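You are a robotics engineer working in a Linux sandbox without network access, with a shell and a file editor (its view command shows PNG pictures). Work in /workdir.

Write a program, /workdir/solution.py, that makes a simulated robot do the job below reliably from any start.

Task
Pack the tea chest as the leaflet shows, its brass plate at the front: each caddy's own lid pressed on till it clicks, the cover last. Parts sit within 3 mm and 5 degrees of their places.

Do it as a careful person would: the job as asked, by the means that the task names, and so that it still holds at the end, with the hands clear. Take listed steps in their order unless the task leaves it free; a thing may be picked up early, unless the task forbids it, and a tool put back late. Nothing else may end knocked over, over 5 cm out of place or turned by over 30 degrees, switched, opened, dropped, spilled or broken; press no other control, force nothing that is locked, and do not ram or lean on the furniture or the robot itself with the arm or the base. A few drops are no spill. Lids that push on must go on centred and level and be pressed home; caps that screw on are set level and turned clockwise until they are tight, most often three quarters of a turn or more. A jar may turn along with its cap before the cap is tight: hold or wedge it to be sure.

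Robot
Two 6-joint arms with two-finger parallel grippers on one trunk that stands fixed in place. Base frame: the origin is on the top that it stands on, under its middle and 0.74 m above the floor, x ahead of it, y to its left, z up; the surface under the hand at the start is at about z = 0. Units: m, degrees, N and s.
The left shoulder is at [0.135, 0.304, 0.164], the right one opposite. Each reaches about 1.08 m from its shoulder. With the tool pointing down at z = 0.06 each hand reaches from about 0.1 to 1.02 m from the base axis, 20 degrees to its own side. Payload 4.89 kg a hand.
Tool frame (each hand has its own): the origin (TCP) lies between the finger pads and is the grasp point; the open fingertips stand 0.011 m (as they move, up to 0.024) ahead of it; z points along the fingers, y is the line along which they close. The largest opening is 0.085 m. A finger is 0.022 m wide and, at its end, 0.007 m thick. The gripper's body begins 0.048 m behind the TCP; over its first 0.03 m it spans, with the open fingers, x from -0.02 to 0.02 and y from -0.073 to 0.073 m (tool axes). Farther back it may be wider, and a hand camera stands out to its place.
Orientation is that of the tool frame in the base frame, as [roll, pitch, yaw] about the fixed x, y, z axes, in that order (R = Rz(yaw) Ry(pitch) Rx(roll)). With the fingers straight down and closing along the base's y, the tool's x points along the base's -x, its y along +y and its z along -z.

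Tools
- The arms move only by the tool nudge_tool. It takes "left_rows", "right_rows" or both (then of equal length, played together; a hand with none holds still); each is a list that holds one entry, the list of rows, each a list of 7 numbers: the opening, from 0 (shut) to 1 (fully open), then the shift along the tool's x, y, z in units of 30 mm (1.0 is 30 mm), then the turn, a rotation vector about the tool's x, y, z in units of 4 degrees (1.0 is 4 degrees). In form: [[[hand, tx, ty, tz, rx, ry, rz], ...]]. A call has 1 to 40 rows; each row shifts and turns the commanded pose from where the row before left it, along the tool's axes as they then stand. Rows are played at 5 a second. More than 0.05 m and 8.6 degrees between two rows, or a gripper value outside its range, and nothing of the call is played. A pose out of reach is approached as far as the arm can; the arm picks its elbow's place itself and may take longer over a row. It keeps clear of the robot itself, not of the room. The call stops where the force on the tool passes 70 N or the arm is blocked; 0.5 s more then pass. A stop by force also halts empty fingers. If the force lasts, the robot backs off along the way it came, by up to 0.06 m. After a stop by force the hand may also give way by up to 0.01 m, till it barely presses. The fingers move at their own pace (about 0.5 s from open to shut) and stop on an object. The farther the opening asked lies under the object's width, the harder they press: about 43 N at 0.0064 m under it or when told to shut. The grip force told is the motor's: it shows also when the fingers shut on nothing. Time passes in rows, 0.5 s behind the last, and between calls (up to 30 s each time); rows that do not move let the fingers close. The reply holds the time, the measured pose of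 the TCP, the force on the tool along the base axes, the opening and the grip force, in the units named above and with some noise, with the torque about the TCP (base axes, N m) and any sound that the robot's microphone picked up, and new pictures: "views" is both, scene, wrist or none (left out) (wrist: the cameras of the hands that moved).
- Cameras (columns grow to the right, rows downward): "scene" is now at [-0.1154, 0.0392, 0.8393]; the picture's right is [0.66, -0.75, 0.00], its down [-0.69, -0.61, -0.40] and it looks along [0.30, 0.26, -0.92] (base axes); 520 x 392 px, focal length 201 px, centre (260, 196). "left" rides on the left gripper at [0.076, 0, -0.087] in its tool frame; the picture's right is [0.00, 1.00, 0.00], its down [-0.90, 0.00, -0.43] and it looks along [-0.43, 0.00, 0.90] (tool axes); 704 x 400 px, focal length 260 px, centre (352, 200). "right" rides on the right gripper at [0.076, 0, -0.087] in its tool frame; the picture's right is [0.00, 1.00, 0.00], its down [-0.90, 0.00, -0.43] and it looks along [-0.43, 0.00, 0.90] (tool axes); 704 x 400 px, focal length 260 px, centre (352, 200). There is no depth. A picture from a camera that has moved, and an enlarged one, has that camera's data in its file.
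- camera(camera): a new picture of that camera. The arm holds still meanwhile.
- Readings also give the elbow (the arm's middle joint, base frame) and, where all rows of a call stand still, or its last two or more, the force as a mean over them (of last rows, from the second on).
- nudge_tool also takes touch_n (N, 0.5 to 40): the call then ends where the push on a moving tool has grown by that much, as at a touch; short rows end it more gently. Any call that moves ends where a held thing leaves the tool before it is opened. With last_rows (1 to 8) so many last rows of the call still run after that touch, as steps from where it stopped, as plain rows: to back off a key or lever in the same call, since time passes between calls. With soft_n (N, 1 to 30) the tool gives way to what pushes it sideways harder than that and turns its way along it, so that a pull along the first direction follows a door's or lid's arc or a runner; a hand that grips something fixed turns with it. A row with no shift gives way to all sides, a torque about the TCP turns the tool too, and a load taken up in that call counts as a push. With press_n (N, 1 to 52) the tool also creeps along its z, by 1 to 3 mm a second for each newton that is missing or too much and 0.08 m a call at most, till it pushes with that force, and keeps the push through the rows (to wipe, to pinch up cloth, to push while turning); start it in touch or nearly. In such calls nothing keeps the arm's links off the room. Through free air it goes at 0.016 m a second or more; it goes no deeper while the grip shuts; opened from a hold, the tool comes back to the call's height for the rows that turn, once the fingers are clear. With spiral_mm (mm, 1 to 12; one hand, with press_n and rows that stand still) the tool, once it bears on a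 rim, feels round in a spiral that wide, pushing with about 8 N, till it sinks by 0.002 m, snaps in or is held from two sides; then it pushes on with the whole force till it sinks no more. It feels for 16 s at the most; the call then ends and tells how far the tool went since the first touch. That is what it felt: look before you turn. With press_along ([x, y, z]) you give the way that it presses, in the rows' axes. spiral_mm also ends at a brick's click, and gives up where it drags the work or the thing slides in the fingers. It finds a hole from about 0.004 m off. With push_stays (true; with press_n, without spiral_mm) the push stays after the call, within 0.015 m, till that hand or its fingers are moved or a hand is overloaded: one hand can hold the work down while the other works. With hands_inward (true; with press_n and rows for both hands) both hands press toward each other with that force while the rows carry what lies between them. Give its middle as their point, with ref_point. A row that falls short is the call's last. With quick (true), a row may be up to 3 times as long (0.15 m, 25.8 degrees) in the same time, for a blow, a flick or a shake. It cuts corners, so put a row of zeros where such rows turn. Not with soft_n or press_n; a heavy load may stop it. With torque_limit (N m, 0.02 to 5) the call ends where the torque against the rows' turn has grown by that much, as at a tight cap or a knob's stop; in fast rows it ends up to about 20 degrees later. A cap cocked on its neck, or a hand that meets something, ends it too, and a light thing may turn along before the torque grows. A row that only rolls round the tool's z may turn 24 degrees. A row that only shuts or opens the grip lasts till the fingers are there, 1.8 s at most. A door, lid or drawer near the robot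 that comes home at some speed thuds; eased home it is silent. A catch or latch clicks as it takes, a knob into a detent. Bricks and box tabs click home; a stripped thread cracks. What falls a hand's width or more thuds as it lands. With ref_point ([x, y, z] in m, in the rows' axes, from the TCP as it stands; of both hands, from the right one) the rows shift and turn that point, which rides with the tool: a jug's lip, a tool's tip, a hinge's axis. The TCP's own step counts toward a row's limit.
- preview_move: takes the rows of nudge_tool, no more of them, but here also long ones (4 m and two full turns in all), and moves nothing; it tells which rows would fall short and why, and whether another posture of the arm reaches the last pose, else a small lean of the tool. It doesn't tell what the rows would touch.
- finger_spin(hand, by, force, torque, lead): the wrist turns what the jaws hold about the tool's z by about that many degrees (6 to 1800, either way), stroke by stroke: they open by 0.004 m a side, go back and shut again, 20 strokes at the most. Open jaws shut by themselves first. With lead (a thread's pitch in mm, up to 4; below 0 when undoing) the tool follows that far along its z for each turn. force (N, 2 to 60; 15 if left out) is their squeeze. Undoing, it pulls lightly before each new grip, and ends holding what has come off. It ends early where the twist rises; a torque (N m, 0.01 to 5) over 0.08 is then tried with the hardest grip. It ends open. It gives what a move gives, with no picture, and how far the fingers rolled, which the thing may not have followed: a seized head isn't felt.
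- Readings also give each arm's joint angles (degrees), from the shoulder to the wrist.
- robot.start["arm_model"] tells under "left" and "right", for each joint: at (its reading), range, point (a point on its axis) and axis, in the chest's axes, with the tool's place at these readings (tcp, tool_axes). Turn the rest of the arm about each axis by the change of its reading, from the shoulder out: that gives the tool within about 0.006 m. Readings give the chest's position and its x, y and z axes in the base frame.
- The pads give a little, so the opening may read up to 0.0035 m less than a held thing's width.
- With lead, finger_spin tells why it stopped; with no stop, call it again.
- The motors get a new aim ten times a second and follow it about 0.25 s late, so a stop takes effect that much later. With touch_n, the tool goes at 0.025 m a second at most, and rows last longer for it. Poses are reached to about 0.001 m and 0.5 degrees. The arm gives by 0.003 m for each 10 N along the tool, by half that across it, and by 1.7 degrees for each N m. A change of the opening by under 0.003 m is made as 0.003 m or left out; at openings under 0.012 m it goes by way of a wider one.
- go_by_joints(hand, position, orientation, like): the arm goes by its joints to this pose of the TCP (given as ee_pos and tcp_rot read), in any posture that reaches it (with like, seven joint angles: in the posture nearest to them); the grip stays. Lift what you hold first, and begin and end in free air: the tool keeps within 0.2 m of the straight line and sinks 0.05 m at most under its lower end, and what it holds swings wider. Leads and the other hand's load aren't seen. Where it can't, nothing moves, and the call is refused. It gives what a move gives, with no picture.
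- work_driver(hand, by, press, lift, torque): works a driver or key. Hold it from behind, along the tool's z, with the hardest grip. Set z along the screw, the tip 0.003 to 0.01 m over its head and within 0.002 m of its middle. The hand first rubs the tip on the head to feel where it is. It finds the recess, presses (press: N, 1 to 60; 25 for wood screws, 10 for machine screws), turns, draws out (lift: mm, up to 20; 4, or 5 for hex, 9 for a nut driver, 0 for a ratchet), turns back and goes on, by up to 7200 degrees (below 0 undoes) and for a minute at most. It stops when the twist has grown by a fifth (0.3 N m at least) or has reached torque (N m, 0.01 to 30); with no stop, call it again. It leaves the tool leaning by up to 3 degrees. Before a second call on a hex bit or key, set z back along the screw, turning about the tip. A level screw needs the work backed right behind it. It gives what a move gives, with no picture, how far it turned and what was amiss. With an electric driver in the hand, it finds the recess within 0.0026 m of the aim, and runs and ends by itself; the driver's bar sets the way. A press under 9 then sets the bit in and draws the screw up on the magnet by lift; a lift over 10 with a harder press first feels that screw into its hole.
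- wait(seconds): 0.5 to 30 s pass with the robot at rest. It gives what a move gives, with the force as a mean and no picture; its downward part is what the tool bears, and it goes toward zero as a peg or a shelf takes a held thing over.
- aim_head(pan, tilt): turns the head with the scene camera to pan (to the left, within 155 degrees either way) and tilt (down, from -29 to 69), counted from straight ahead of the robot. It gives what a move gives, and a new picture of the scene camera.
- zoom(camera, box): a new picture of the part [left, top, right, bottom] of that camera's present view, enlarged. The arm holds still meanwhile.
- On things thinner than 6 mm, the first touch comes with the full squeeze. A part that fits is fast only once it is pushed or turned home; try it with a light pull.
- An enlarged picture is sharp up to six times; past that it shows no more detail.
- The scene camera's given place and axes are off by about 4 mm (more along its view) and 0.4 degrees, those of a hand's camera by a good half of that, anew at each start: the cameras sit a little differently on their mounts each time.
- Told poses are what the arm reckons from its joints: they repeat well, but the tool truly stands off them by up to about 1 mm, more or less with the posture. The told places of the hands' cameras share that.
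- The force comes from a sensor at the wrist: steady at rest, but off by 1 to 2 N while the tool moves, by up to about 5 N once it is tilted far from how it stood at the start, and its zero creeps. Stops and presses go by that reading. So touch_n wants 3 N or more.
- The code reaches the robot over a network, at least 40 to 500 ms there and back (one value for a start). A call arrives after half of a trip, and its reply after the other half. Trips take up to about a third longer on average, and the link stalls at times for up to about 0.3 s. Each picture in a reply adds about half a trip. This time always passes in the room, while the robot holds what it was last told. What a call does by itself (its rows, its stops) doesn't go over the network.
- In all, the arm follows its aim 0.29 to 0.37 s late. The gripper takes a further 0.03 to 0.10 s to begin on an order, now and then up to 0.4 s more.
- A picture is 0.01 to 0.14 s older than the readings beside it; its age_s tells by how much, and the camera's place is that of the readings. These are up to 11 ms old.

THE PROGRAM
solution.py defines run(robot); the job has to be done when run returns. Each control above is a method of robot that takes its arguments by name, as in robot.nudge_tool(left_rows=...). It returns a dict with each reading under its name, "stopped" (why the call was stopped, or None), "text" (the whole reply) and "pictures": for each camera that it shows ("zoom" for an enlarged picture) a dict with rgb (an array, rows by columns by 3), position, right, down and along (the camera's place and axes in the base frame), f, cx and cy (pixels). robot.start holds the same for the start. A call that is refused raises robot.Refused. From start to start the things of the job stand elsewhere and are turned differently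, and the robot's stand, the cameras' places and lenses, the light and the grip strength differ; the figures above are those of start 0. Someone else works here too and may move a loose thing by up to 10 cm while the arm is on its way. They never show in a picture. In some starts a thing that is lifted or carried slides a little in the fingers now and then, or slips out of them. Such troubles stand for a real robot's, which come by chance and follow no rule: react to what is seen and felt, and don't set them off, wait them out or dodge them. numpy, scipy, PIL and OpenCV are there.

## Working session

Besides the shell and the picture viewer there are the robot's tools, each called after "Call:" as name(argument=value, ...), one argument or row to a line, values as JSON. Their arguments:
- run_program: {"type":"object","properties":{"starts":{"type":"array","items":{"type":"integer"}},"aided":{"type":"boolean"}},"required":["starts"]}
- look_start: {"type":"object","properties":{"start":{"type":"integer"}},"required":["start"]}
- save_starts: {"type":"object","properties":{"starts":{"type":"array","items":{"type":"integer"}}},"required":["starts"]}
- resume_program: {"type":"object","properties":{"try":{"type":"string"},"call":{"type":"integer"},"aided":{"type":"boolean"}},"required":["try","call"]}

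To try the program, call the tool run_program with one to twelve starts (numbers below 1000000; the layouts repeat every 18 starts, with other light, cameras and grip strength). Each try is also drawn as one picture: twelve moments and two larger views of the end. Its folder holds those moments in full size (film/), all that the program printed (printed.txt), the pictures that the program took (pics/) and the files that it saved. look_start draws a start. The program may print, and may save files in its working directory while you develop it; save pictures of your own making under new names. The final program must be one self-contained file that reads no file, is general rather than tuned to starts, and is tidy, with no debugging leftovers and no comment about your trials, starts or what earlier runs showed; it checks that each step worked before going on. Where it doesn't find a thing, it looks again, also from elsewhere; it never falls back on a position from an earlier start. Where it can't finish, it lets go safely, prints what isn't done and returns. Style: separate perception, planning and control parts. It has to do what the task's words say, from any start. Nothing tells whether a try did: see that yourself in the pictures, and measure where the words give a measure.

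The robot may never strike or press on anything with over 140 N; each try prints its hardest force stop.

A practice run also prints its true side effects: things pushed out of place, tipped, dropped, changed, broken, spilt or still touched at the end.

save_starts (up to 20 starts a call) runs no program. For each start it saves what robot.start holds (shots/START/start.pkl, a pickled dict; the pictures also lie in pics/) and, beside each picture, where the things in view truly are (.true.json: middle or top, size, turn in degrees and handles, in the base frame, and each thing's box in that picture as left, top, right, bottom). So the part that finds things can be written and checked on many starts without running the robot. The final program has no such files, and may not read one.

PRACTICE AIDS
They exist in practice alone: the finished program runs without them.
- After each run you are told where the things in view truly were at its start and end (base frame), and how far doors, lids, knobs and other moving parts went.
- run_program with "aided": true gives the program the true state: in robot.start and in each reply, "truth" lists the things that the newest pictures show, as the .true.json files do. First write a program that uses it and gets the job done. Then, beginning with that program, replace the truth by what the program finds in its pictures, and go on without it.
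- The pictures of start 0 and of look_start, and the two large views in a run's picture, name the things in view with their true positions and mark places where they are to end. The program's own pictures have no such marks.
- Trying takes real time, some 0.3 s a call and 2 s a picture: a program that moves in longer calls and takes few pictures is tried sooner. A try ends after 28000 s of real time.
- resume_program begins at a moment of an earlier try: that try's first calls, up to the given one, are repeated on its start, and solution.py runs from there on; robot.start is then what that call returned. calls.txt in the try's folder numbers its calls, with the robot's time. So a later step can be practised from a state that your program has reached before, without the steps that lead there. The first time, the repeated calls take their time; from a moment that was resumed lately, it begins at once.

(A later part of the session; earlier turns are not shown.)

```bash
cd /workdir; cat src/00_header.py src/10_geometry.py src/20_shapes.py src/30_kit.py
```

```text
"""Pack the tea chest as its leaflet shows: dividers, caddies, lids, cover.

The parts of this file: geometry, shapes, the kit, perception, planning, control, the job.
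Lengths are in metres, angles in degrees and forces in newtons. A pose is a 4 x 4 matrix in
the base frame. A thing's own origin is the middle of its foot, and its front faces its own -x.
"""
from dataclasses import dataclass, field, replace
from functools import cached_property, lru_cache
from itertools import combinations, islice, product

import cv2
import numpy as np
from numpy.linalg import inv, norm
from scipy.fft import fft2, ifft2
from scipy.ndimage import (distance_transform_edt, gaussian_filter, maximum_filter, maximum_filter1d,
                           uniform_filter1d)
from scipy.optimize import least_squares, linear_sum_assignment
from scipy.spatial.transform import Rotation

MM = 0.001
FINGERS_DOWN = np.diag([-1.0, 1.0, -1.0])


# ---------------------------------------------------------------- geometry

def turn(axis, degrees):
    """Rotation matrix about 'x', 'y' or 'z'."""
    return Rotation.from_euler(axis, degrees, degrees=True).as_matrix()


def pose(position=(0, 0, 0), axes=None):
    """A 4 x 4 pose from a position and a rotation matrix."""
    T = np.eye(4)
    T[:3, 3] = position
    if axes is not None:
        T[:3, :3] = axes
    return T


def upright(x, y, z=0.0, yaw=0.0):
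    """The pose of a thing that stands level."""
    return pose((x, y, z), turn("z", yaw))


def hand_pose(position, yaw, pitch=0.0):
    """Fingers down, turned by yaw (0: camera toward the robot), leaning about the closing line."""
    return pose(position, turn("z", yaw) @ FINGERS_DOWN @ turn("y", pitch))


def shifted(T, dx=0.0, dy=0.0, dz=0.0):
    """The pose moved along the base axes."""
    return pose(T[:3, 3] + (dx, dy, dz), T[:3, :3])


def at_height(T, z):
    return shifted(T, dz=z - T[2, 3])


def apply(T, points):
    return np.asarray(points, float) @ T[:3, :3].T + T[:3, 3]


def twist(v):
    """The pose for a shift (m) and a rotation vector (rad), given as six numbers."""
    return pose(v[:3], Rotation.from_rotvec(v[3:]).as_matrix())


def rotation_vector(axes):
    return Rotation.from_matrix(axes).as_rotvec()


def wrap(degrees, period=360.0):
    return (degrees + period / 2) % period - period / 2


def yaw_of(T):
    """The turn of a thing or a hand about the vertical, read off its y axis."""
    return float(np.degrees(np.arctan2(-T[0, 1], T[1, 1])))


def tilt_of(T):
    """The angle between a thing's z axis and the vertical."""
    return float(np.degrees(np.arccos(np.clip(T[2, 2], -1, 1))))


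def apart(A, B):
    """Level distance between two poses."""
    return float(np.linalg.norm(A[:2, 3] - B[:2, 3]))


def unit(v):
    v = np.asarray(v, float)
    return v / np.maximum(np.linalg.norm(v, axis=-1, keepdims=True), 1e-12)


# ---------------------------------------------------------------- shapes

class Block:
    """A box in a thing's own axes, given in mm.

    shade tells whether it looks lighter (1) or darker (-1) than what lies behind it, 0 if that
    varies, and None if its outline is not to be looked for.
    """

    def __init__(self, x, y, z, shade=None):
        self.low, self.high = np.sort(np.array([x, y, z], float), axis=1).T * MM
        self.shade = shade

    def corners(self):
        return np.array(list(product(*zip(self.low, self.high))))

    def wireframe(self):
        """Points along the edges."""
        return np.vstack([np.linspace(a, b, 2 + int(norm(a - b) / (6 * MM)))
                          for a, b in combinations(self.corners(), 2) if np.count_nonzero(a - b) == 1])

    def distance(self, points):
        beyond = np.maximum(self.low - points, points - self.high)
        return norm(np.maximum(beyond, 0), axis=-1) + np.minimum(beyond.max(axis=-1), 0)

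    def hides(self, eye, points):
        rays = points - eye + 1e-12
        a, b = (self.low + SKIN - eye) / rays, (self.high - SKIN - eye) / rays
        enter, leave = np.minimum(a, b).max(axis=1), np.maximum(a, b).min(axis=1)
        return (enter < leave) & (enter < 1) & (leave > 0)

    def outline(self, eye):
        """Points on the silhouette, its direction there, and the direction toward the inside."""
        ends, faces = (self.low, self.high), (eye < self.low, eye > self.high)
        for along, i, j in product(range(3), (0, 1), (0, 1)):
            a, b = (along + 1) % 3, (along + 2) % 3
            if faces[i][a] == faces[j][b]:
                continue
            length = self.high[along] - self.low[along]
            count = max(2, round(length / EDGE_STEP))
            points, direction, inward = np.zeros((3, count, 3))
            points[:, along] = self.low[along] + length * (np.arange(count) + 0.5) / count
            points[:, a], points[:, b] = ends[i][a], ends[j][b]
            direction[:, along] = 1
            inward[:, a], inward[:, b] = 1 - 2 * i, 1 - 2 * j
            yield points, direction, inward


class Drum:
    """A cylinder round a thing's own z axis, given in mm."""

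    def __init__(self, radius, z, shade=None):
        self.radius, self.bottom, self.top = radius * MM, z[0] * MM, z[1] * MM
        self.shade = shade

    def corners(self):
        return np.vstack([ring(self.radius, z, 12) for z in (self.bottom, self.top)])

    def wireframe(self):
        return self.corners()

    def distance(self, points):
        beyond = np.stack([norm(points[..., :2], axis=-1) - self.radius,
                           np.maximum(self.bottom - points[..., 2], points[..., 2] - self.top)], -1)
        return norm(np.maximum(beyond, 0), axis=-1) + np.minimum(beyond.max(axis=-1), 0)

    def hides(self, eye, points):
        rays = points - eye + 1e-12
        a, b = [(z - eye[2]) / rays[:, 2] for z in (self.bottom + SKIN, self.top - SKIN)]
        enter, leave = np.maximum(np.minimum(a, b), 0), np.minimum(np.maximum(a, b), 1)
        nearest = np.clip(-(rays[:, :2] @ eye[:2]) / (rays[:, :2] ** 2).sum(axis=1), enter, leave)
        passing = norm(eye[:2] + nearest[:, None] * rays[:, :2], axis=1)
        return (enter < leave) & (passing < self.radius - SKIN)

    def outline(self, eye):
        """Points on the rims and flanks in sight, their direction, and the way toward the inside."""
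        outward = ring(1.0, 0.0, 2 * round(np.pi * self.radius / EDGE_STEP))
        near_side = outward @ eye > self.radius
        for z, open_to_eye in ((self.top, eye[2] > self.top), (self.bottom, eye[2] < self.bottom)):
            shown = outward[near_side | open_to_eye]
            yield shown * self.radius + (0, 0, z), np.cross((0, 0, 1), shown), -shown
        if norm(eye[:2]) > self.radius:
            heights = np.arange(self.bottom + EDGE_STEP / 2, self.top, EDGE_STEP)
            for side in (-1, 1):
                angle = np.arctan2(eye[1], eye[0]) + side * np.arccos(self.radius / norm(eye[:2]))
                flank = np.tile((np.cos(angle), np.sin(angle), 0), (len(heights), 1))
                up = np.tile((0.0, 0.0, 1.0), (len(heights), 1))
                yield flank * self.radius + up * heights[:, None], up, -flank


SKIN = 0.3 * MM         # a solid does not hide what lies this near its surface
EDGE_STEP = 2.5 * MM    # between the points of an outline


def ring(radius, z, count):
    angles = np.arange(count) * 2 * np.pi / count
    return np.column_stack([radius * np.cos(angles), radius * np.sin(angles), np.full(count, z)])


def frame(inner, outer, z, shade=None):
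    """The four bars of a rectangular frame, from its half sizes."""
    return ([Block((s * inner[0], s * outer[0]), (-outer[1], outer[1]), z, shade) for s in (-1, 1)]
            + [Block((-outer[0], outer[0]), (s * inner[1], s * outer[1]), z, shade) for s in (-1, 1)])


# ---------------------------------------------------------------- the kit and the hand

@dataclass(frozen=True, eq=False)
class Kind:
    """A sort of thing: the solids it is made of, and further shapes that only give outlines."""
    name: str
    solids: list
    marks: list = field(default_factory=list)

    @cached_property
    def points(self):
        return np.vstack([solid.wireframe() for solid in self.solids])

    @cached_property
    def middle(self):
        return (self.points.min(axis=0) + self.points.max(axis=0)) / 2

    @cached_property
    def radius(self):
        return norm(self.points - self.middle, axis=1).max()

    def outline(self, eye):
        """The outline that an eye sees: points, its direction there, the way inward, and its shade."""
        pieces = [(*piece, np.full(len(piece[0]), shape.shade))
                  for shape in self.solids + self.marks if shape.shade is not None
                  for piece in shape.outline(eye)]
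        columns = [np.concatenate(column) for column in zip(*pieces)]
        hidden = np.any([solid.hides(eye, columns[0]) for solid in self.solids], axis=0)
        return [column[~hidden] for column in columns]


@dataclass(eq=False)
class Thing:
    kind: Kind
    pose: np.ndarray
    support: float = 0.0            # the share of its outline that a picture bore out
    misfits: np.ndarray = None      # how badly each paint has explained its looks so far

    @property
    def place(self):
        return self.pose[:3, 3]

    @property
    def middle(self):
        return apply(self.pose, self.kind.middle)

    @property
    def points(self):
        return apply(self.pose, self.kind.points)

    @property
    def lies_level(self):
        return np.abs(self.pose[2, :3]).max() > 0.99999

    @property
    def stands(self):
        return self.pose[2, 2] > 0.99999

    def at(self, new_pose):
        return replace(self, pose=new_pose)


def distance_to(things, points):
    """How far each point lies from the nearest of these things."""
    least = np.full(len(points), np.inf)
    for thing in things:
        own = apply(inv(thing.pose), points)
        least = np.min([least, *(solid.distance(own) for solid in thing.kind.solids)], axis=0)
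    return least


def room(mover, obstacles, enough=0.02):
    """The least distance between a thing and the obstacles, counted up to what is enough."""
    least, points = enough, mover.points
    for obstacle in obstacles:
        near = points[norm(points - obstacle.middle, axis=1) < obstacle.kind.radius + least]
        if len(near):
            least = min(least, distance_to([obstacle], near).min())
    return least


CHEST = Kind("chest",
             frame((56, 85), (66, 95), (0, 34)) + frame((56.2, 85.2), (59.8, 88.8), (34, 42), 1)
             + [Block((-66, 66), (-95, 95), (0, 8))],
             [Block((-66, 66), (-95, 95), (0, 34), -1)])
PLATE = Kind("brass plate", [Block((-67, -66), (-24, 24), (10, 24))])       # in the chest's axes
RACK = Kind("rack",
            [Block((-58, 58), (-45, 45), (0, 4), -1)]
            + [Block((x - 3, x + 3), (-45, 45), (4, 18)) for x in (-45.5, -34.5, -5.5, 5.5, 34.5, 45.5)])
LONG = Kind("long divider", [Block((-2, 2), (-84.5, 84.5), (0, 44), 0)],
            [Block((-2, 2), (y - 2.3, y + 2.3), (44, 44), 0) for y in (-29, 29)])
SHORT = Kind("short divider", [Block((-2, 2), (-55.5, 55.5), (0, 44), 0)])
RACK_SLOTS = (-0.04, 0.0, 0.04)
FULL_RACK = Kind("rack with dividers",
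                 RACK.solids + [Block((x / MM - 2, x / MM + 2), (-55.5, 55.5), (4, 48), 0) for x in RACK_SLOTS])
CADDY = Kind("caddy", [Drum(24, (0.5, 50), 0), Drum(21.5, (50, 60))],
             [Drum(21.5, (50, 50), 0), Drum(20.8, (60, 60), 0)])
LID = Kind("lid", [Drum(24, (0, 14.5), 0)])
COVER = Kind("cover",
             frame((61, 90), (66, 95), (0, 51)) + frame((50, 79), (66, 95), (47, 51))
             + [Drum(10.6, (60, 72.5), 0)],
             [Block((-66, 66), (-95, 95), (0, 51), -1)] + frame((50, 79), (66, 95), (51, 51), 0))
ROUND, DIVIDERS = (CADDY, LID), (LONG, SHORT)


def fingertip_reach(gap):
    """How far the fingertips stand ahead of the TCP at an opening."""
    return np.sqrt(0.057 ** 2 - (gap / 2 - 0.005) ** 2) - 0.033


@lru_cache
def hand_kind(gap):
    """The gripper and its camera in the tool's axes, at an opening."""
    inner, tip = gap / 2 / MM, fingertip_reach(gap) / MM
    solids = [Block((-38, 38), (-45, 45), (-150, -60)), Block((-20, 20), (-45, 45), (-78, -48)),
              Block((38, 95), (-25, 25), (-125, -97))]
    for s in (-1, 1):
        solids += [Block((-11, 11), (s * inner, s * (inner + 7.5)), (tip - 38, tip)),
                   Block((-7.5, 7.5), (s * inner, s * (inner + 13.5)), (tip - 38, tip - 4)),
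                   Block((-14, 14), (s * inner, s * (inner + 30)), (tip - 58, tip - 38)),
                   Block((-20, 20), (s * min(inner, 20), s * 73), (-78, tip - 58))]
    return Kind("hand", solids)


def hand_at(tool_pose, gap):
    return Thing(hand_kind(round(float(gap), 3)), tool_pose)


# An arm's foot and the shoulder that swings round it, which lies along the own x axis.
SHOULDER = Kind("shoulder", [Drum(76, (0, 232)), Block((0, 205), (-62, 62), (100, 228))])
```

```bash
cd /workdir; cat src/40_perception.py src/45_finding.py
```

```text
# ---------------------------------------------------------------- perception: pictures

class View:
    """One picture and the camera that took it."""

    def __init__(self, picture, hand, mount_error):
        axes = np.column_stack([picture["right"], picture["down"], picture["along"]])
        self.told_pose = pose(picture["position"], Rotation.from_matrix(axes).as_matrix())
        self.pose = self.told_pose @ twist(mount_error)
        self.hand = hand
        self.f = picture["f"]
        self.centre = np.array([picture["cx"], picture["cy"]]) - 0.5
        self.size = np.array(picture["rgb"].shape[1::-1])
        self.image = cv2.GaussianBlur(picture["rgb"].astype(np.float32), (0, 0), 0.8)
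        self.contrast = contrast_of(self.image)
        self.table_colour = np.median(self.image[::4, ::4], axis=(0, 1))

    @property
    def eye(self):
        return self.pose[:3, 3]

    def project(self, points, camera=None):
        seen = apply(inv(self.pose if camera is None else camera), points)
        return seen[..., :2] / np.maximum(seen[..., 2:], 1e-3) * self.f + self.centre

    def holds(self, pixels):
        return ((pixels > 2) & (pixels < self.size - 3)).all(axis=-1)

    def frames(self, points):
        return self.holds(self.project(points))

    def shows(self, points, things=()):
        """Which points lie in the picture with neither the hand nor these things before them."""
        shown = self.frames(points)
        for thing in (self.hand, *things):
            into_own = inv(thing.pose)
            eye, own = apply(into_own, self.eye), apply(into_own, points)
            for solid in thing.kind.solids:
                shown &= ~solid.hides(eye, own)
        return shown

    def colours(self, points):
        return sample(self.image, self.project(points))


def sample(image, pixels):
    """The image at these pixels, which may be a list or a grid."""
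    grid = pixels.reshape(-1, pixels.shape[-2], 2).astype(np.float32)
    values = cv2.remap(image, grid, None, cv2.INTER_LINEAR, borderMode=cv2.BORDER_REPLICATE)
    return values.reshape(*pixels.shape[:-1], -1)


def contrast_of(image):
    """Each colour's slope along the columns and along the rows, relative to its brightness."""
    brightness = cv2.GaussianBlur(image, (0, 0), 4) + 20
    return [cv2.Sobel(image, cv2.CV_32F, dx, 1 - dx, scale=1 / 8) / brightness for dx in (1, 0)]


# ---------------------------------------------------------------- perception: fitting outlines

FAINT_EDGE = 0.012      # contrast per pixel of an edge that counts by half


class Outline:
    """A thing's visible outline, and the picture's edges within some reach across it."""

    def __init__(self, view, thing, others, reach):
        self.view = view
        points, directions, inward, shade = thing.kind.outline(apply(inv(thing.pose), view.eye))
        shown = view.shows(apply(thing.pose, points), others)
        self.points, shade = points[shown], shade[shown]
        if not shown.any():
            return

        def image_step(steps):
            return view.project(apply(thing.pose, self.points + MM * steps[shown])) - self.pixels

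        self.pixels = view.project(apply(thing.pose, self.points))
        along = unit(image_step(directions))
        self.normals = along[:, ::-1] * (1, -1)
        self.normals *= np.where((self.normals * image_step(inward)).sum(axis=1) < 0, -1, 1)[:, None]
        self.pixel_size = norm(apply(thing.pose, self.points) - view.eye, axis=1) / view.f
        self.half = int(np.clip(reach / self.pixel_size.min() + 2, 3, 60))

        spots = self.pixels[:, None] + np.arange(-self.half, self.half + 1)[:, None] * self.normals[:, None]
        slopes = np.mean([[sample(slope, spots + aside * along[:, None]) for slope in view.contrast]
                          for aside in (-1.5, 0, 1.5)], axis=0)
        across, lengthwise = [np.einsum("inkc,ni->nkc", slopes, way) for way in (self.normals, along)]
        self.strength = np.where(shade[:, None] == 0, norm(across, axis=-1) / np.sqrt(3),
                                 shade[:, None] * across.mean(axis=-1))
        clean = np.maximum(self.strength - 1.5 * norm(lengthwise, axis=-1) / np.sqrt(3), 0)
        crest = self.strength >= maximum_filter1d(self.strength, 3, axis=1)
        self.edges = crest * clean ** 2 / (clean ** 2 + FAINT_EDGE ** 2)
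        self.edges[:, [0, -1]] = 0

    def offsets(self, thing_pose, camera=None):
        """How far each point moves across the outline, in pixels, with the thing at another pose."""
        moved = self.view.project(apply(thing_pose, self.points), camera)
        return ((moved - self.pixels) * self.normals).sum(axis=1)

    def nearest_edges(self):
        """For each point the offset of its likeliest edge, and how much that edge counts."""
        steps = np.arange(-self.half, self.half + 1)
        liking = self.edges * np.sqrt(np.abs(self.strength)) * np.exp(-(steps / self.half) ** 2)
        rows, best = np.arange(len(self.points)), np.clip(liking.argmax(axis=1), 1, 2 * self.half - 1)
        before, peak, after = [self.strength[rows, best + k] for k in (-1, 0, 1)]
        between = np.clip((after - before) / (2 * np.maximum(2 * peak - before - after, 1e-6)), -1, 1)
        return steps[best] + between, self.edges[rows, best]


def looseness(x=0, y=0, z=0, roll=0, pitch=0, yaw=0):
    """How far a pose may be off, in mm and degrees, along and about its own axes."""
    return np.r_[np.array([x, y, z]) * MM, np.radians([roll, pitch, yaw])]


def fit(views, thing, loose, others=(), pivot=None):
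    """The thing moved so that its outline lies on the pictures' edges, or None if out of sight.

    It moves along and about the axes of the pivot (its own, if none is given).
    """
    pivot = thing.pose if pivot is None else pivot
    in_pivot, free = inv(pivot) @ thing.pose, np.flatnonzero(loose)

    def moved(amounts):
        return pivot @ twist(np.eye(6)[:, free] @ amounts * loose) @ in_pivot

    def outlines_at(amounts, reach):
        outlines = [Outline(view, thing.at(moved(amounts)), others, reach) for view in views]
        return [outline for outline in outlines if len(outline.points) >= 12]

    def offsets_at(amounts):
        return np.concatenate([outline.offsets(moved(amounts)) for outline in outlines])

    extent = max(norm(apply(in_pivot, solid.corners()), axis=1).max() for solid in thing.kind.solids)
    outlines = outlines_at(np.zeros(len(free)), 2.5 * np.hypot(loose[:3].max(), extent * loose[3:].max()))
    if not outlines:
        return None
    amounts = best_overlay(outlines, np.column_stack([offsets_at(step / 10) * 10 for step in np.eye(len(free))]))
    for reach in (1.0 * MM, 0.5 * MM):
        outlines = outlines_at(amounts, reach)
        if not outlines:
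            return None
        offsets, weights = np.hstack([outline.nearest_edges() for outline in outlines])
        amounts = least_squares(lambda a: np.r_[weights * (offsets_at(a) - offsets), 0.5 * a],
                                amounts, loss="cauchy", f_scale=0.7).x
    leeway = 0.8 + 0.4 * MM / np.concatenate([outline.pixel_size for outline in outlines])
    agreeing = weights * (np.abs(offsets_at(amounts) - offsets) < leeway)
    return replace(thing, pose=moved(amounts), support=float(agreeing.mean()))


def best_of(fitted):
    """The best supported of some fitted things, or None."""
    return max(filter(None, fitted), key=lambda thing: thing.support, default=None)


def fit_held(view, thing, tool):
    """A held thing where it truly sits between the fingers, or None if it is not there.

    It is taken to have slid, or also swung, only if that explains the picture clearly better.
    """
    pads, spin = tool @ pose((0, 0, 0.012)), 1 if thing.kind is COVER else 0
    held, to_beat = None, 0.4
    for freedom in ((1.2, 0.8, 0, 0, 0), (2, 0.8, 2.5, 0, 0), (2, 0.8, 2.5, 0, 2.5)):
        fitted = fit([view], thing, looseness(*freedom, spin), pivot=pads)
        if fitted and fitted.support > to_beat:
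            held, to_beat = fitted, fitted.support + 0.12
    return held


def best_overlay(outlines, leverage):
    """The amounts of each free move that put most of the outlines on edges, by narrowing trials."""
    half = max(outline.half for outline in outlines)
    edges = np.vstack([np.pad(outline.edges, ((0, 0), (half - outline.half,) * 2)) for outline in outlines])
    chance = np.random.default_rng(0)
    rows, best = np.arange(len(edges)), np.zeros(leverage.shape[1])
    typical = np.median(norm(leverage, axis=1))
    for width in (1.0, 0.5, 0.25, 0.12):
        slack = 2 * round(0.15 * width * typical) + 3
        reward = uniform_filter1d(maximum_filter1d(edges, slack, axis=1), 3, axis=1)
        trials = np.vstack([best, best + width * chance.standard_normal((250 * len(best), len(best)))])
        columns = np.clip(np.rint(trials @ leverage.T).astype(int) + half, 0, 2 * half)
        best = trials[np.argmax(reward[rows, columns].mean(axis=1) - 0.004 * (trials ** 2).sum(axis=1))]
    return best


def mount_error_from(views, chest, others):
    """How a hand's camera sits off its told place, from pictures of the chest with the hand turned."""
    loose = np.r_[looseness(2, 2, 2, 0.3, 0.3, 0.3), looseness(10, 10, 0.01, 0.01, 0.01, 3)]
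    guesses = [chest.at(shifted(chest.pose, dz=dz * MM)) for dz in range(-6, 10, 3)]
    fitted = [best_of(fit([view], guess, looseness(4, 4, 1.5, yaw=1.5), others) for guess in guesses) for view in views]
    outlines = [Outline(view, found, others, 0.7 * MM) for view, found in zip(views, fitted)
                if found and found.support > 0.7]
    if len(outlines) < 2:
        return None
    edges = [outline.nearest_edges() for outline in outlines]

    def misses(amounts):
        error, shift = np.split(amounts * loose, 2)
        return np.concatenate([2 * amounts] + [
            weights * (outline.offsets(chest.pose @ twist(shift), outline.view.told_pose @ twist(error))
                       - offsets) for outline, (offsets, weights) in zip(outlines, edges)])

    rough = least_squares(misses, np.zeros(12)).x
    error, shift = np.split(least_squares(misses, rough, loss="soft_l1", f_scale=0.7).x * loose, 2)
    return error, chest.at(chest.pose @ twist(shift))


# ---------------------------------------------------------------- perception: finding things

def rectangle(half_x, half_y, middle=0.0):
    """Points round a rectangle and its normals there, as complex numbers, from half sizes in mm."""
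    xs, ys = np.arange(-half_x, half_x, 1.0), np.arange(-half_y, half_y, 1.0)
    points = np.r_[xs + 1j * half_y, xs - 1j * half_y, half_x + 1j * ys, -half_x + 1j * ys]
    return middle + points * MM, np.r_[np.full(2 * len(xs), 1j), np.ones(2 * len(ys))]


def circle(radius):
    normals = np.exp(2j * np.pi * np.arange(160) / 160)
    return normals * radius * MM, normals


# What each kind shows from above: the height of that figure, the figure, and a cell size for it.
TOP_FIGURES = {
    CHEST: (0.042, [rectangle(60, 89)], 2 * MM),
    COVER: (0.051, [rectangle(66, 95), rectangle(50, 79)], 2 * MM),
    FULL_RACK: (0.048, [rectangle(2, 55, x) for x in RACK_SLOTS], 1.5 * MM),
    CADDY: (0.060, [circle(21)], 1.2 * MM),
    LID: (0.015, [circle(24)], 1.2 * MM),
}


def edge_directions(view, z, cell):
    """The picture laid flat at a height: its corner, and each cell's edge at twice its angle."""
    eye = view.eye
    corners = np.array(list(product(*zip((0, 0), view.size))))
    rays = np.column_stack([(corners - view.centre) / view.f, np.ones(4)]) @ view.pose[:3, :3].T
    spread = rays[:, :2] / np.maximum(-rays[:, 2:], 1e-3) * (eye[2] - z)
    low, high = [eye[:2] + np.clip(end, -0.45, 0.45) for end in (spread.min(axis=0), spread.max(axis=0))]
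    xs, ys = np.meshgrid(*[np.arange(a, b, cell) for a, b in zip(low, high)], indexing="ij")
    points = np.stack([xs, ys, np.full_like(xs, z)], axis=-1)
    smooth = cv2.GaussianBlur(view.image, (0, 0), 0.5 * cell * view.f / (eye[2] - z))
    along_y, along_x = contrast_of(sample(smooth, view.project(points)))
    slope = along_x + 1j * along_y
    power = (np.abs(slope) ** 2).mean(axis=-1) + (1.5 * FAINT_EDGE) ** 2
    return low, (slope ** 2).mean(axis=-1) / power * view.frames(points)


def sightings(view, kind, most):
    """The likeliest rough poses of a kind's top figure in a picture."""
    z, figures, cell = TOP_FIGURES[kind]
    points, normals = [np.concatenate(column) for column in zip(*figures)]
    low, directions = edge_directions(view, z, cell)
    shape = [cv2.getOptimalDFTSize(n + int(np.abs(points).max() / cell)) for n in directions.shape]
    spectrum = fft2(directions, shape)
    yaws = [0] if kind in ROUND else np.arange(-90, 90, 3)
    scores = []
    for yaw in yaws:
        spin, stencil = np.exp(1j * np.radians(yaw)), np.zeros(shape, np.complex64)
        cells = np.round(points * spin / cell)
        np.add.at(stencil, (cells.real.astype(int), cells.imag.astype(int)), (normals * spin) ** 2)
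        match = ifft2(spectrum * fft2(stencil).conj()).real / len(points)
        scores.append(match[:directions.shape[0], :directions.shape[1]])
    score, which = np.max(scores, axis=0), np.argmax(scores, axis=0)
    peaks = np.argwhere((score == maximum_filter(score, int(0.03 / cell))) & (score > 0.3))
    peaks = sorted(peaks, key=lambda peak: -score[tuple(peak)])[:most]
    return [Thing(kind, upright(*(low + peak * cell), 0, yaws[which[tuple(peak)]])) for peak in peaks]


def find_all(view, kind, others=()):
    """Every thing of a kind that stands on the table in a picture, the best seen first."""
    loose = looseness(2, 2, yaw=0 if kind in ROUND else 1.5)
    fitted = [fit([view], guess, loose, others) for guess in sightings(view, kind, 14 if kind in ROUND else 3)]
    return sorted((thing for thing in fitted if thing and looks_like(view, thing)),
                  key=lambda thing: -thing.support)


# ---------------------------------------------------------------- perception: looks

# A tint is redness, blueness and lightness, measured against the table's.
TINT_AXES = np.array([[1, -1, 0], [-0.5, -0.5, 1], [0.2, 0.2, 0.2]])
PAINTS = {"red": (0.95, -0.28, -0.22), "green": (-0.86, 0.06, -0.2), "blue": (-0.66, 1.23, -0.15),
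          "yellow": (0.05, -1.07, 0.0), "white": (-0.11, 0.32, 0.0), "black": (-0.12, 0.4, -0.52)}
PALE_WOOD, DARK_WOOD = (0.04, -0.08, 0.0), (0.25, 0.1, -0.35)
SHEEN = np.array([-0.03, 0.1, -0.07])       # what any glossy paint fades to
WORST_MISFIT = 0.35
PAINTED_SPOTS = {LID: ring(0.012, 0.015, 24),
                 CADDY: np.vstack([ring(0.0229, 0.05, 96), ring(0.024, 0.047, 48)])}


def tint_of(view, colours):
    return np.log((colours + 10) / (view.table_colour + 10)) @ TINT_AXES.T


def tints(view, thing, points, others=()):
    """The tints at those of a thing's points that are in sight."""
    points = apply(thing.pose, points)
    return tint_of(view, view.colours(points)[view.shows(points, [thing, *others])])


def tint(view, thing, points):
    seen = tints(view, thing, points)
    return np.median(seen, axis=0) if len(seen) else np.full(3, np.nan)


def grain(view, thing, z):
    """How speckled a round thing's top is: tea leaves are, paint is not."""
    rings = [apply(thing.pose, ring(radius * MM, z, 90)) for radius in (9, 11, 13, 15, 17)]
    grey = view.colours(np.array(rings)).mean(axis=-1)
    return np.abs(grey - np.roll(grey, 4, axis=1)).mean() / (grey.mean() + 10)


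LEAST_SUPPORT = {CHEST: 0.55, FULL_RACK: 0.6, LONG: 0.5, SHORT: 0.5, CADDY: 0.6, LID: 0.7, COVER: 0.68}


def looks_like(view, thing):
    """Whether a fitted outline also has the looks of its kind."""
    if thing.support < LEAST_SUPPORT[thing.kind]:
        return False
    if thing.kind is CADDY:
        return grain(view, thing, 0.058) > 0.06
    if thing.kind is LID:
        stands_out = norm(tint(view, thing, PAINTED_SPOTS[LID]) - tint(view, thing, ring(0.034, 0, 36)))
        return grain(view, thing, 0.015) < 0.05 and stands_out > 0.25
    if thing.kind is FULL_RACK:
        plate = [(x, y, 0.004) for x in (-0.053, -0.024, -0.016, 0.016, 0.024, 0.053)
                 for y in np.linspace(-0.035, 0.035, 8)]
        _, blueness, lightness = tints(view, thing, plate).T
        return ((blueness > 0.2) & (lightness < -0.1)).sum() > 0.75 * len(blueness)
    return True


def is_bare(view, spot, radius):
    """Whether a picture shows nothing but table round a spot."""
    points = np.vstack([ring(r, 0, 160) for r in np.arange(0, radius, 2 * MM)]) + spot
    if not view.shows(points).all():
        return False
    slopes = norm([sample(slope, view.project(points)) for slope in view.contrast], axis=0)
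    return slopes.mean(axis=-1).max() < 0.055 and np.abs(tint_of(view, view.colours(points))[:, :2]).max() < 0.4


def tint_misfits(seen, paints, faintest):
    """How badly paints explain tints, if they may have faded to some share of their strength."""
    seen, paints = np.minimum(seen, (np.inf, np.inf, 0)) - SHEEN, np.array(paints) - SHEEN
    strengths = np.clip((paints * seen).sum(axis=-1) / (paints ** 2).sum(axis=-1), faintest, 1.1)
    return np.nan_to_num(norm(seen - strengths[..., None] * paints, axis=-1), nan=WORST_MISFIT)


def is_painted(view, colours, paint):
    return tint_misfits(tint_of(view, colours), paint, 0.4) < 0.15 + 0.2 * norm(paint)


def colour_misfits(view, thing):
    """How badly each paint explains a caddy's or a lid's tint. From afar a thin rim looks faded."""
    faintest = 0.2 if norm(view.eye - thing.place) / view.f > 0.6 * MM else 0.8
    return tint_misfits(tint(view, thing, PAINTED_SPOTS[thing.kind]), list(PAINTS.values()), faintest)


def paint_misfit(name, thing):
    return thing.misfits[list(PAINTS).index(name.split()[0])] if thing.kind in ROUND else 0


def shows_plate(view, chest):
    """Whether the chest's front is, at some height, much yellower in its middle than beside it."""
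    def blueness(start, z):
        ys = start + np.arange(0, 0.02, 0.002)
        return tint(view, chest, [(-0.0665, y, z) for y in (*ys, *-ys)])[1]

    return any(blueness(0.036, z) - blueness(0, z) > 0.2 for z in np.arange(0.004, 0.032, 0.002))


# The centred lines of print on a label: their height, half their width in degrees, and how much
# each counts. The blank strips lie between and beside them.
PRINT_LINES = ((0.034, 29, 1.0), (0.026, 42, 0.4), (0.0195, 12, 1.0))
BLANK_STRIPS = (0.0375, 0.0305, 0.0222, 0.016)


def label_yaw(view, caddy, others):
    """The caddy's turn as its label tells it, or None if no print is in sight."""
    toward_eye = np.degrees(np.arctan2(*(view.eye - caddy.place)[1::-1]))
    angles = np.arange(-60, 61)

    def strip(z):
        spots = np.radians(toward_eye + angles)
        return caddy.place + np.column_stack([0.024 * np.cos(spots), 0.024 * np.sin(spots), z + 0 * spots])

    def lightness(z):
        return np.log(np.mean([view.colours(strip(z + dz * MM)) for dz in (-0.5, 0, 0.5)], axis=(0, 2)) + 5)

    blanks = [lightness(z) for z in BLANK_STRIPS]
    middles, score = np.arange(-100, 101), 0
    for (z, half_width, weight), above, below in zip(PRINT_LINES, blanks, blanks[1:]):
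        ink = maximum_filter1d((above + below) / 2 - lightness(z), 5) / np.cos(np.radians(angles))
        evidence = (np.clip(ink / 0.08, 0, 1) - 0.5) * view.shows(strip(z), others)
        within = np.clip(half_width + 2 - np.abs(angles - middles[:, None]), -3, 3) / 6 + 0.5
        score = score + weight * within @ (evidence * np.cos(np.radians(angles)))
    return toward_eye + 180 + middles[score.argmax()] if score.max() > 3 else None


# ---------------------------------------------------------------- perception: telling things apart

class Census:
    """Gathers sightings from picture after picture, and puts the wanted names to them."""
    KINDS = {"chest": CHEST, "rack": FULL_RACK, "cover": COVER, "caddy": CADDY, "lid": LID}

    def __init__(self, names, known):
        self.wanted = {name: self.KINDS[name.split()[-1]] for name in names}
        self.known = known
        self.groups = []

    def add(self, view):
        for kind in set(self.wanted.values()):
            for thing in find_all(view, kind, self.known):
                if any(other.kind is kind and apart(other.pose, thing.pose) < 0.015 for other in self.known):
                    continue
                thing.misfits = colour_misfits(view, thing) if kind in ROUND else np.zeros(len(PAINTS))
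                same = [group for group in self.groups
                        if group[0].kind is kind and apart(group[0].pose, thing.pose) < 0.015]
                if not same:
                    self.groups.append([])
                (same or self.groups)[-1].append(thing)

    def identify(self):
        """The best sighting for each name that has a fitting one."""
        def misfit(name, thing, group):
            if thing.kind is not self.wanted[name]:
                return WORST_MISFIT
            return min(paint_misfit(name, thing) - 0.02 * sum(seen.support for seen in group), WORST_MISFIT)

        names = list(self.wanted)
        things = [replace(max(group, key=lambda seen: seen.support),
                          misfits=np.mean([seen.misfits for seen in group], axis=0)) for group in self.groups]
        costs = np.array([[misfit(name, *pair) for pair in zip(things, self.groups)] for name in names])
        return {names[row]: things[column]
                for row, column in zip(*linear_sum_assignment(costs)) if costs[row, column] < WORST_MISFIT}


def renamed_by_paint(things):
    """The same names and things, paired so that the paints fit best on the whole."""
    names, candidates = list(things), list(things.values())
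    _, order = linear_sum_assignment([[paint_misfit(name, thing) for thing in candidates] for name in names])
    return {name: candidates[index] for name, index in zip(names, order)}


def dividers_in_rack(view, others):
    """The rack, its long divider, and the short ones from the nearer on; None if they are not all seen."""
    for full in find_all(view, FULL_RACK, others)[:1]:
        rack = Thing(RACK, full.pose)
        slots = [full.pose @ upright(x, 0, 0.004) for x in RACK_SLOTS]
        choices = []
        for long_slot in slots:
            in_order = sorted(slots, key=lambda slot: apart(slot, long_slot))
            guesses = [Thing(kind, slot) for kind, slot in zip((LONG, SHORT, SHORT), in_order)]
            choices.append([fit([view], guess, looseness(1, 3), [*others, rack, *(g for g in guesses if g is not guess)])
                            for guess in guesses])
        whole = [dividers for dividers in choices if all(dividers)]
        if whole:
            return rack, *max(whole, key=lambda dividers: sum(divider.support for divider in dividers))
    return None
```

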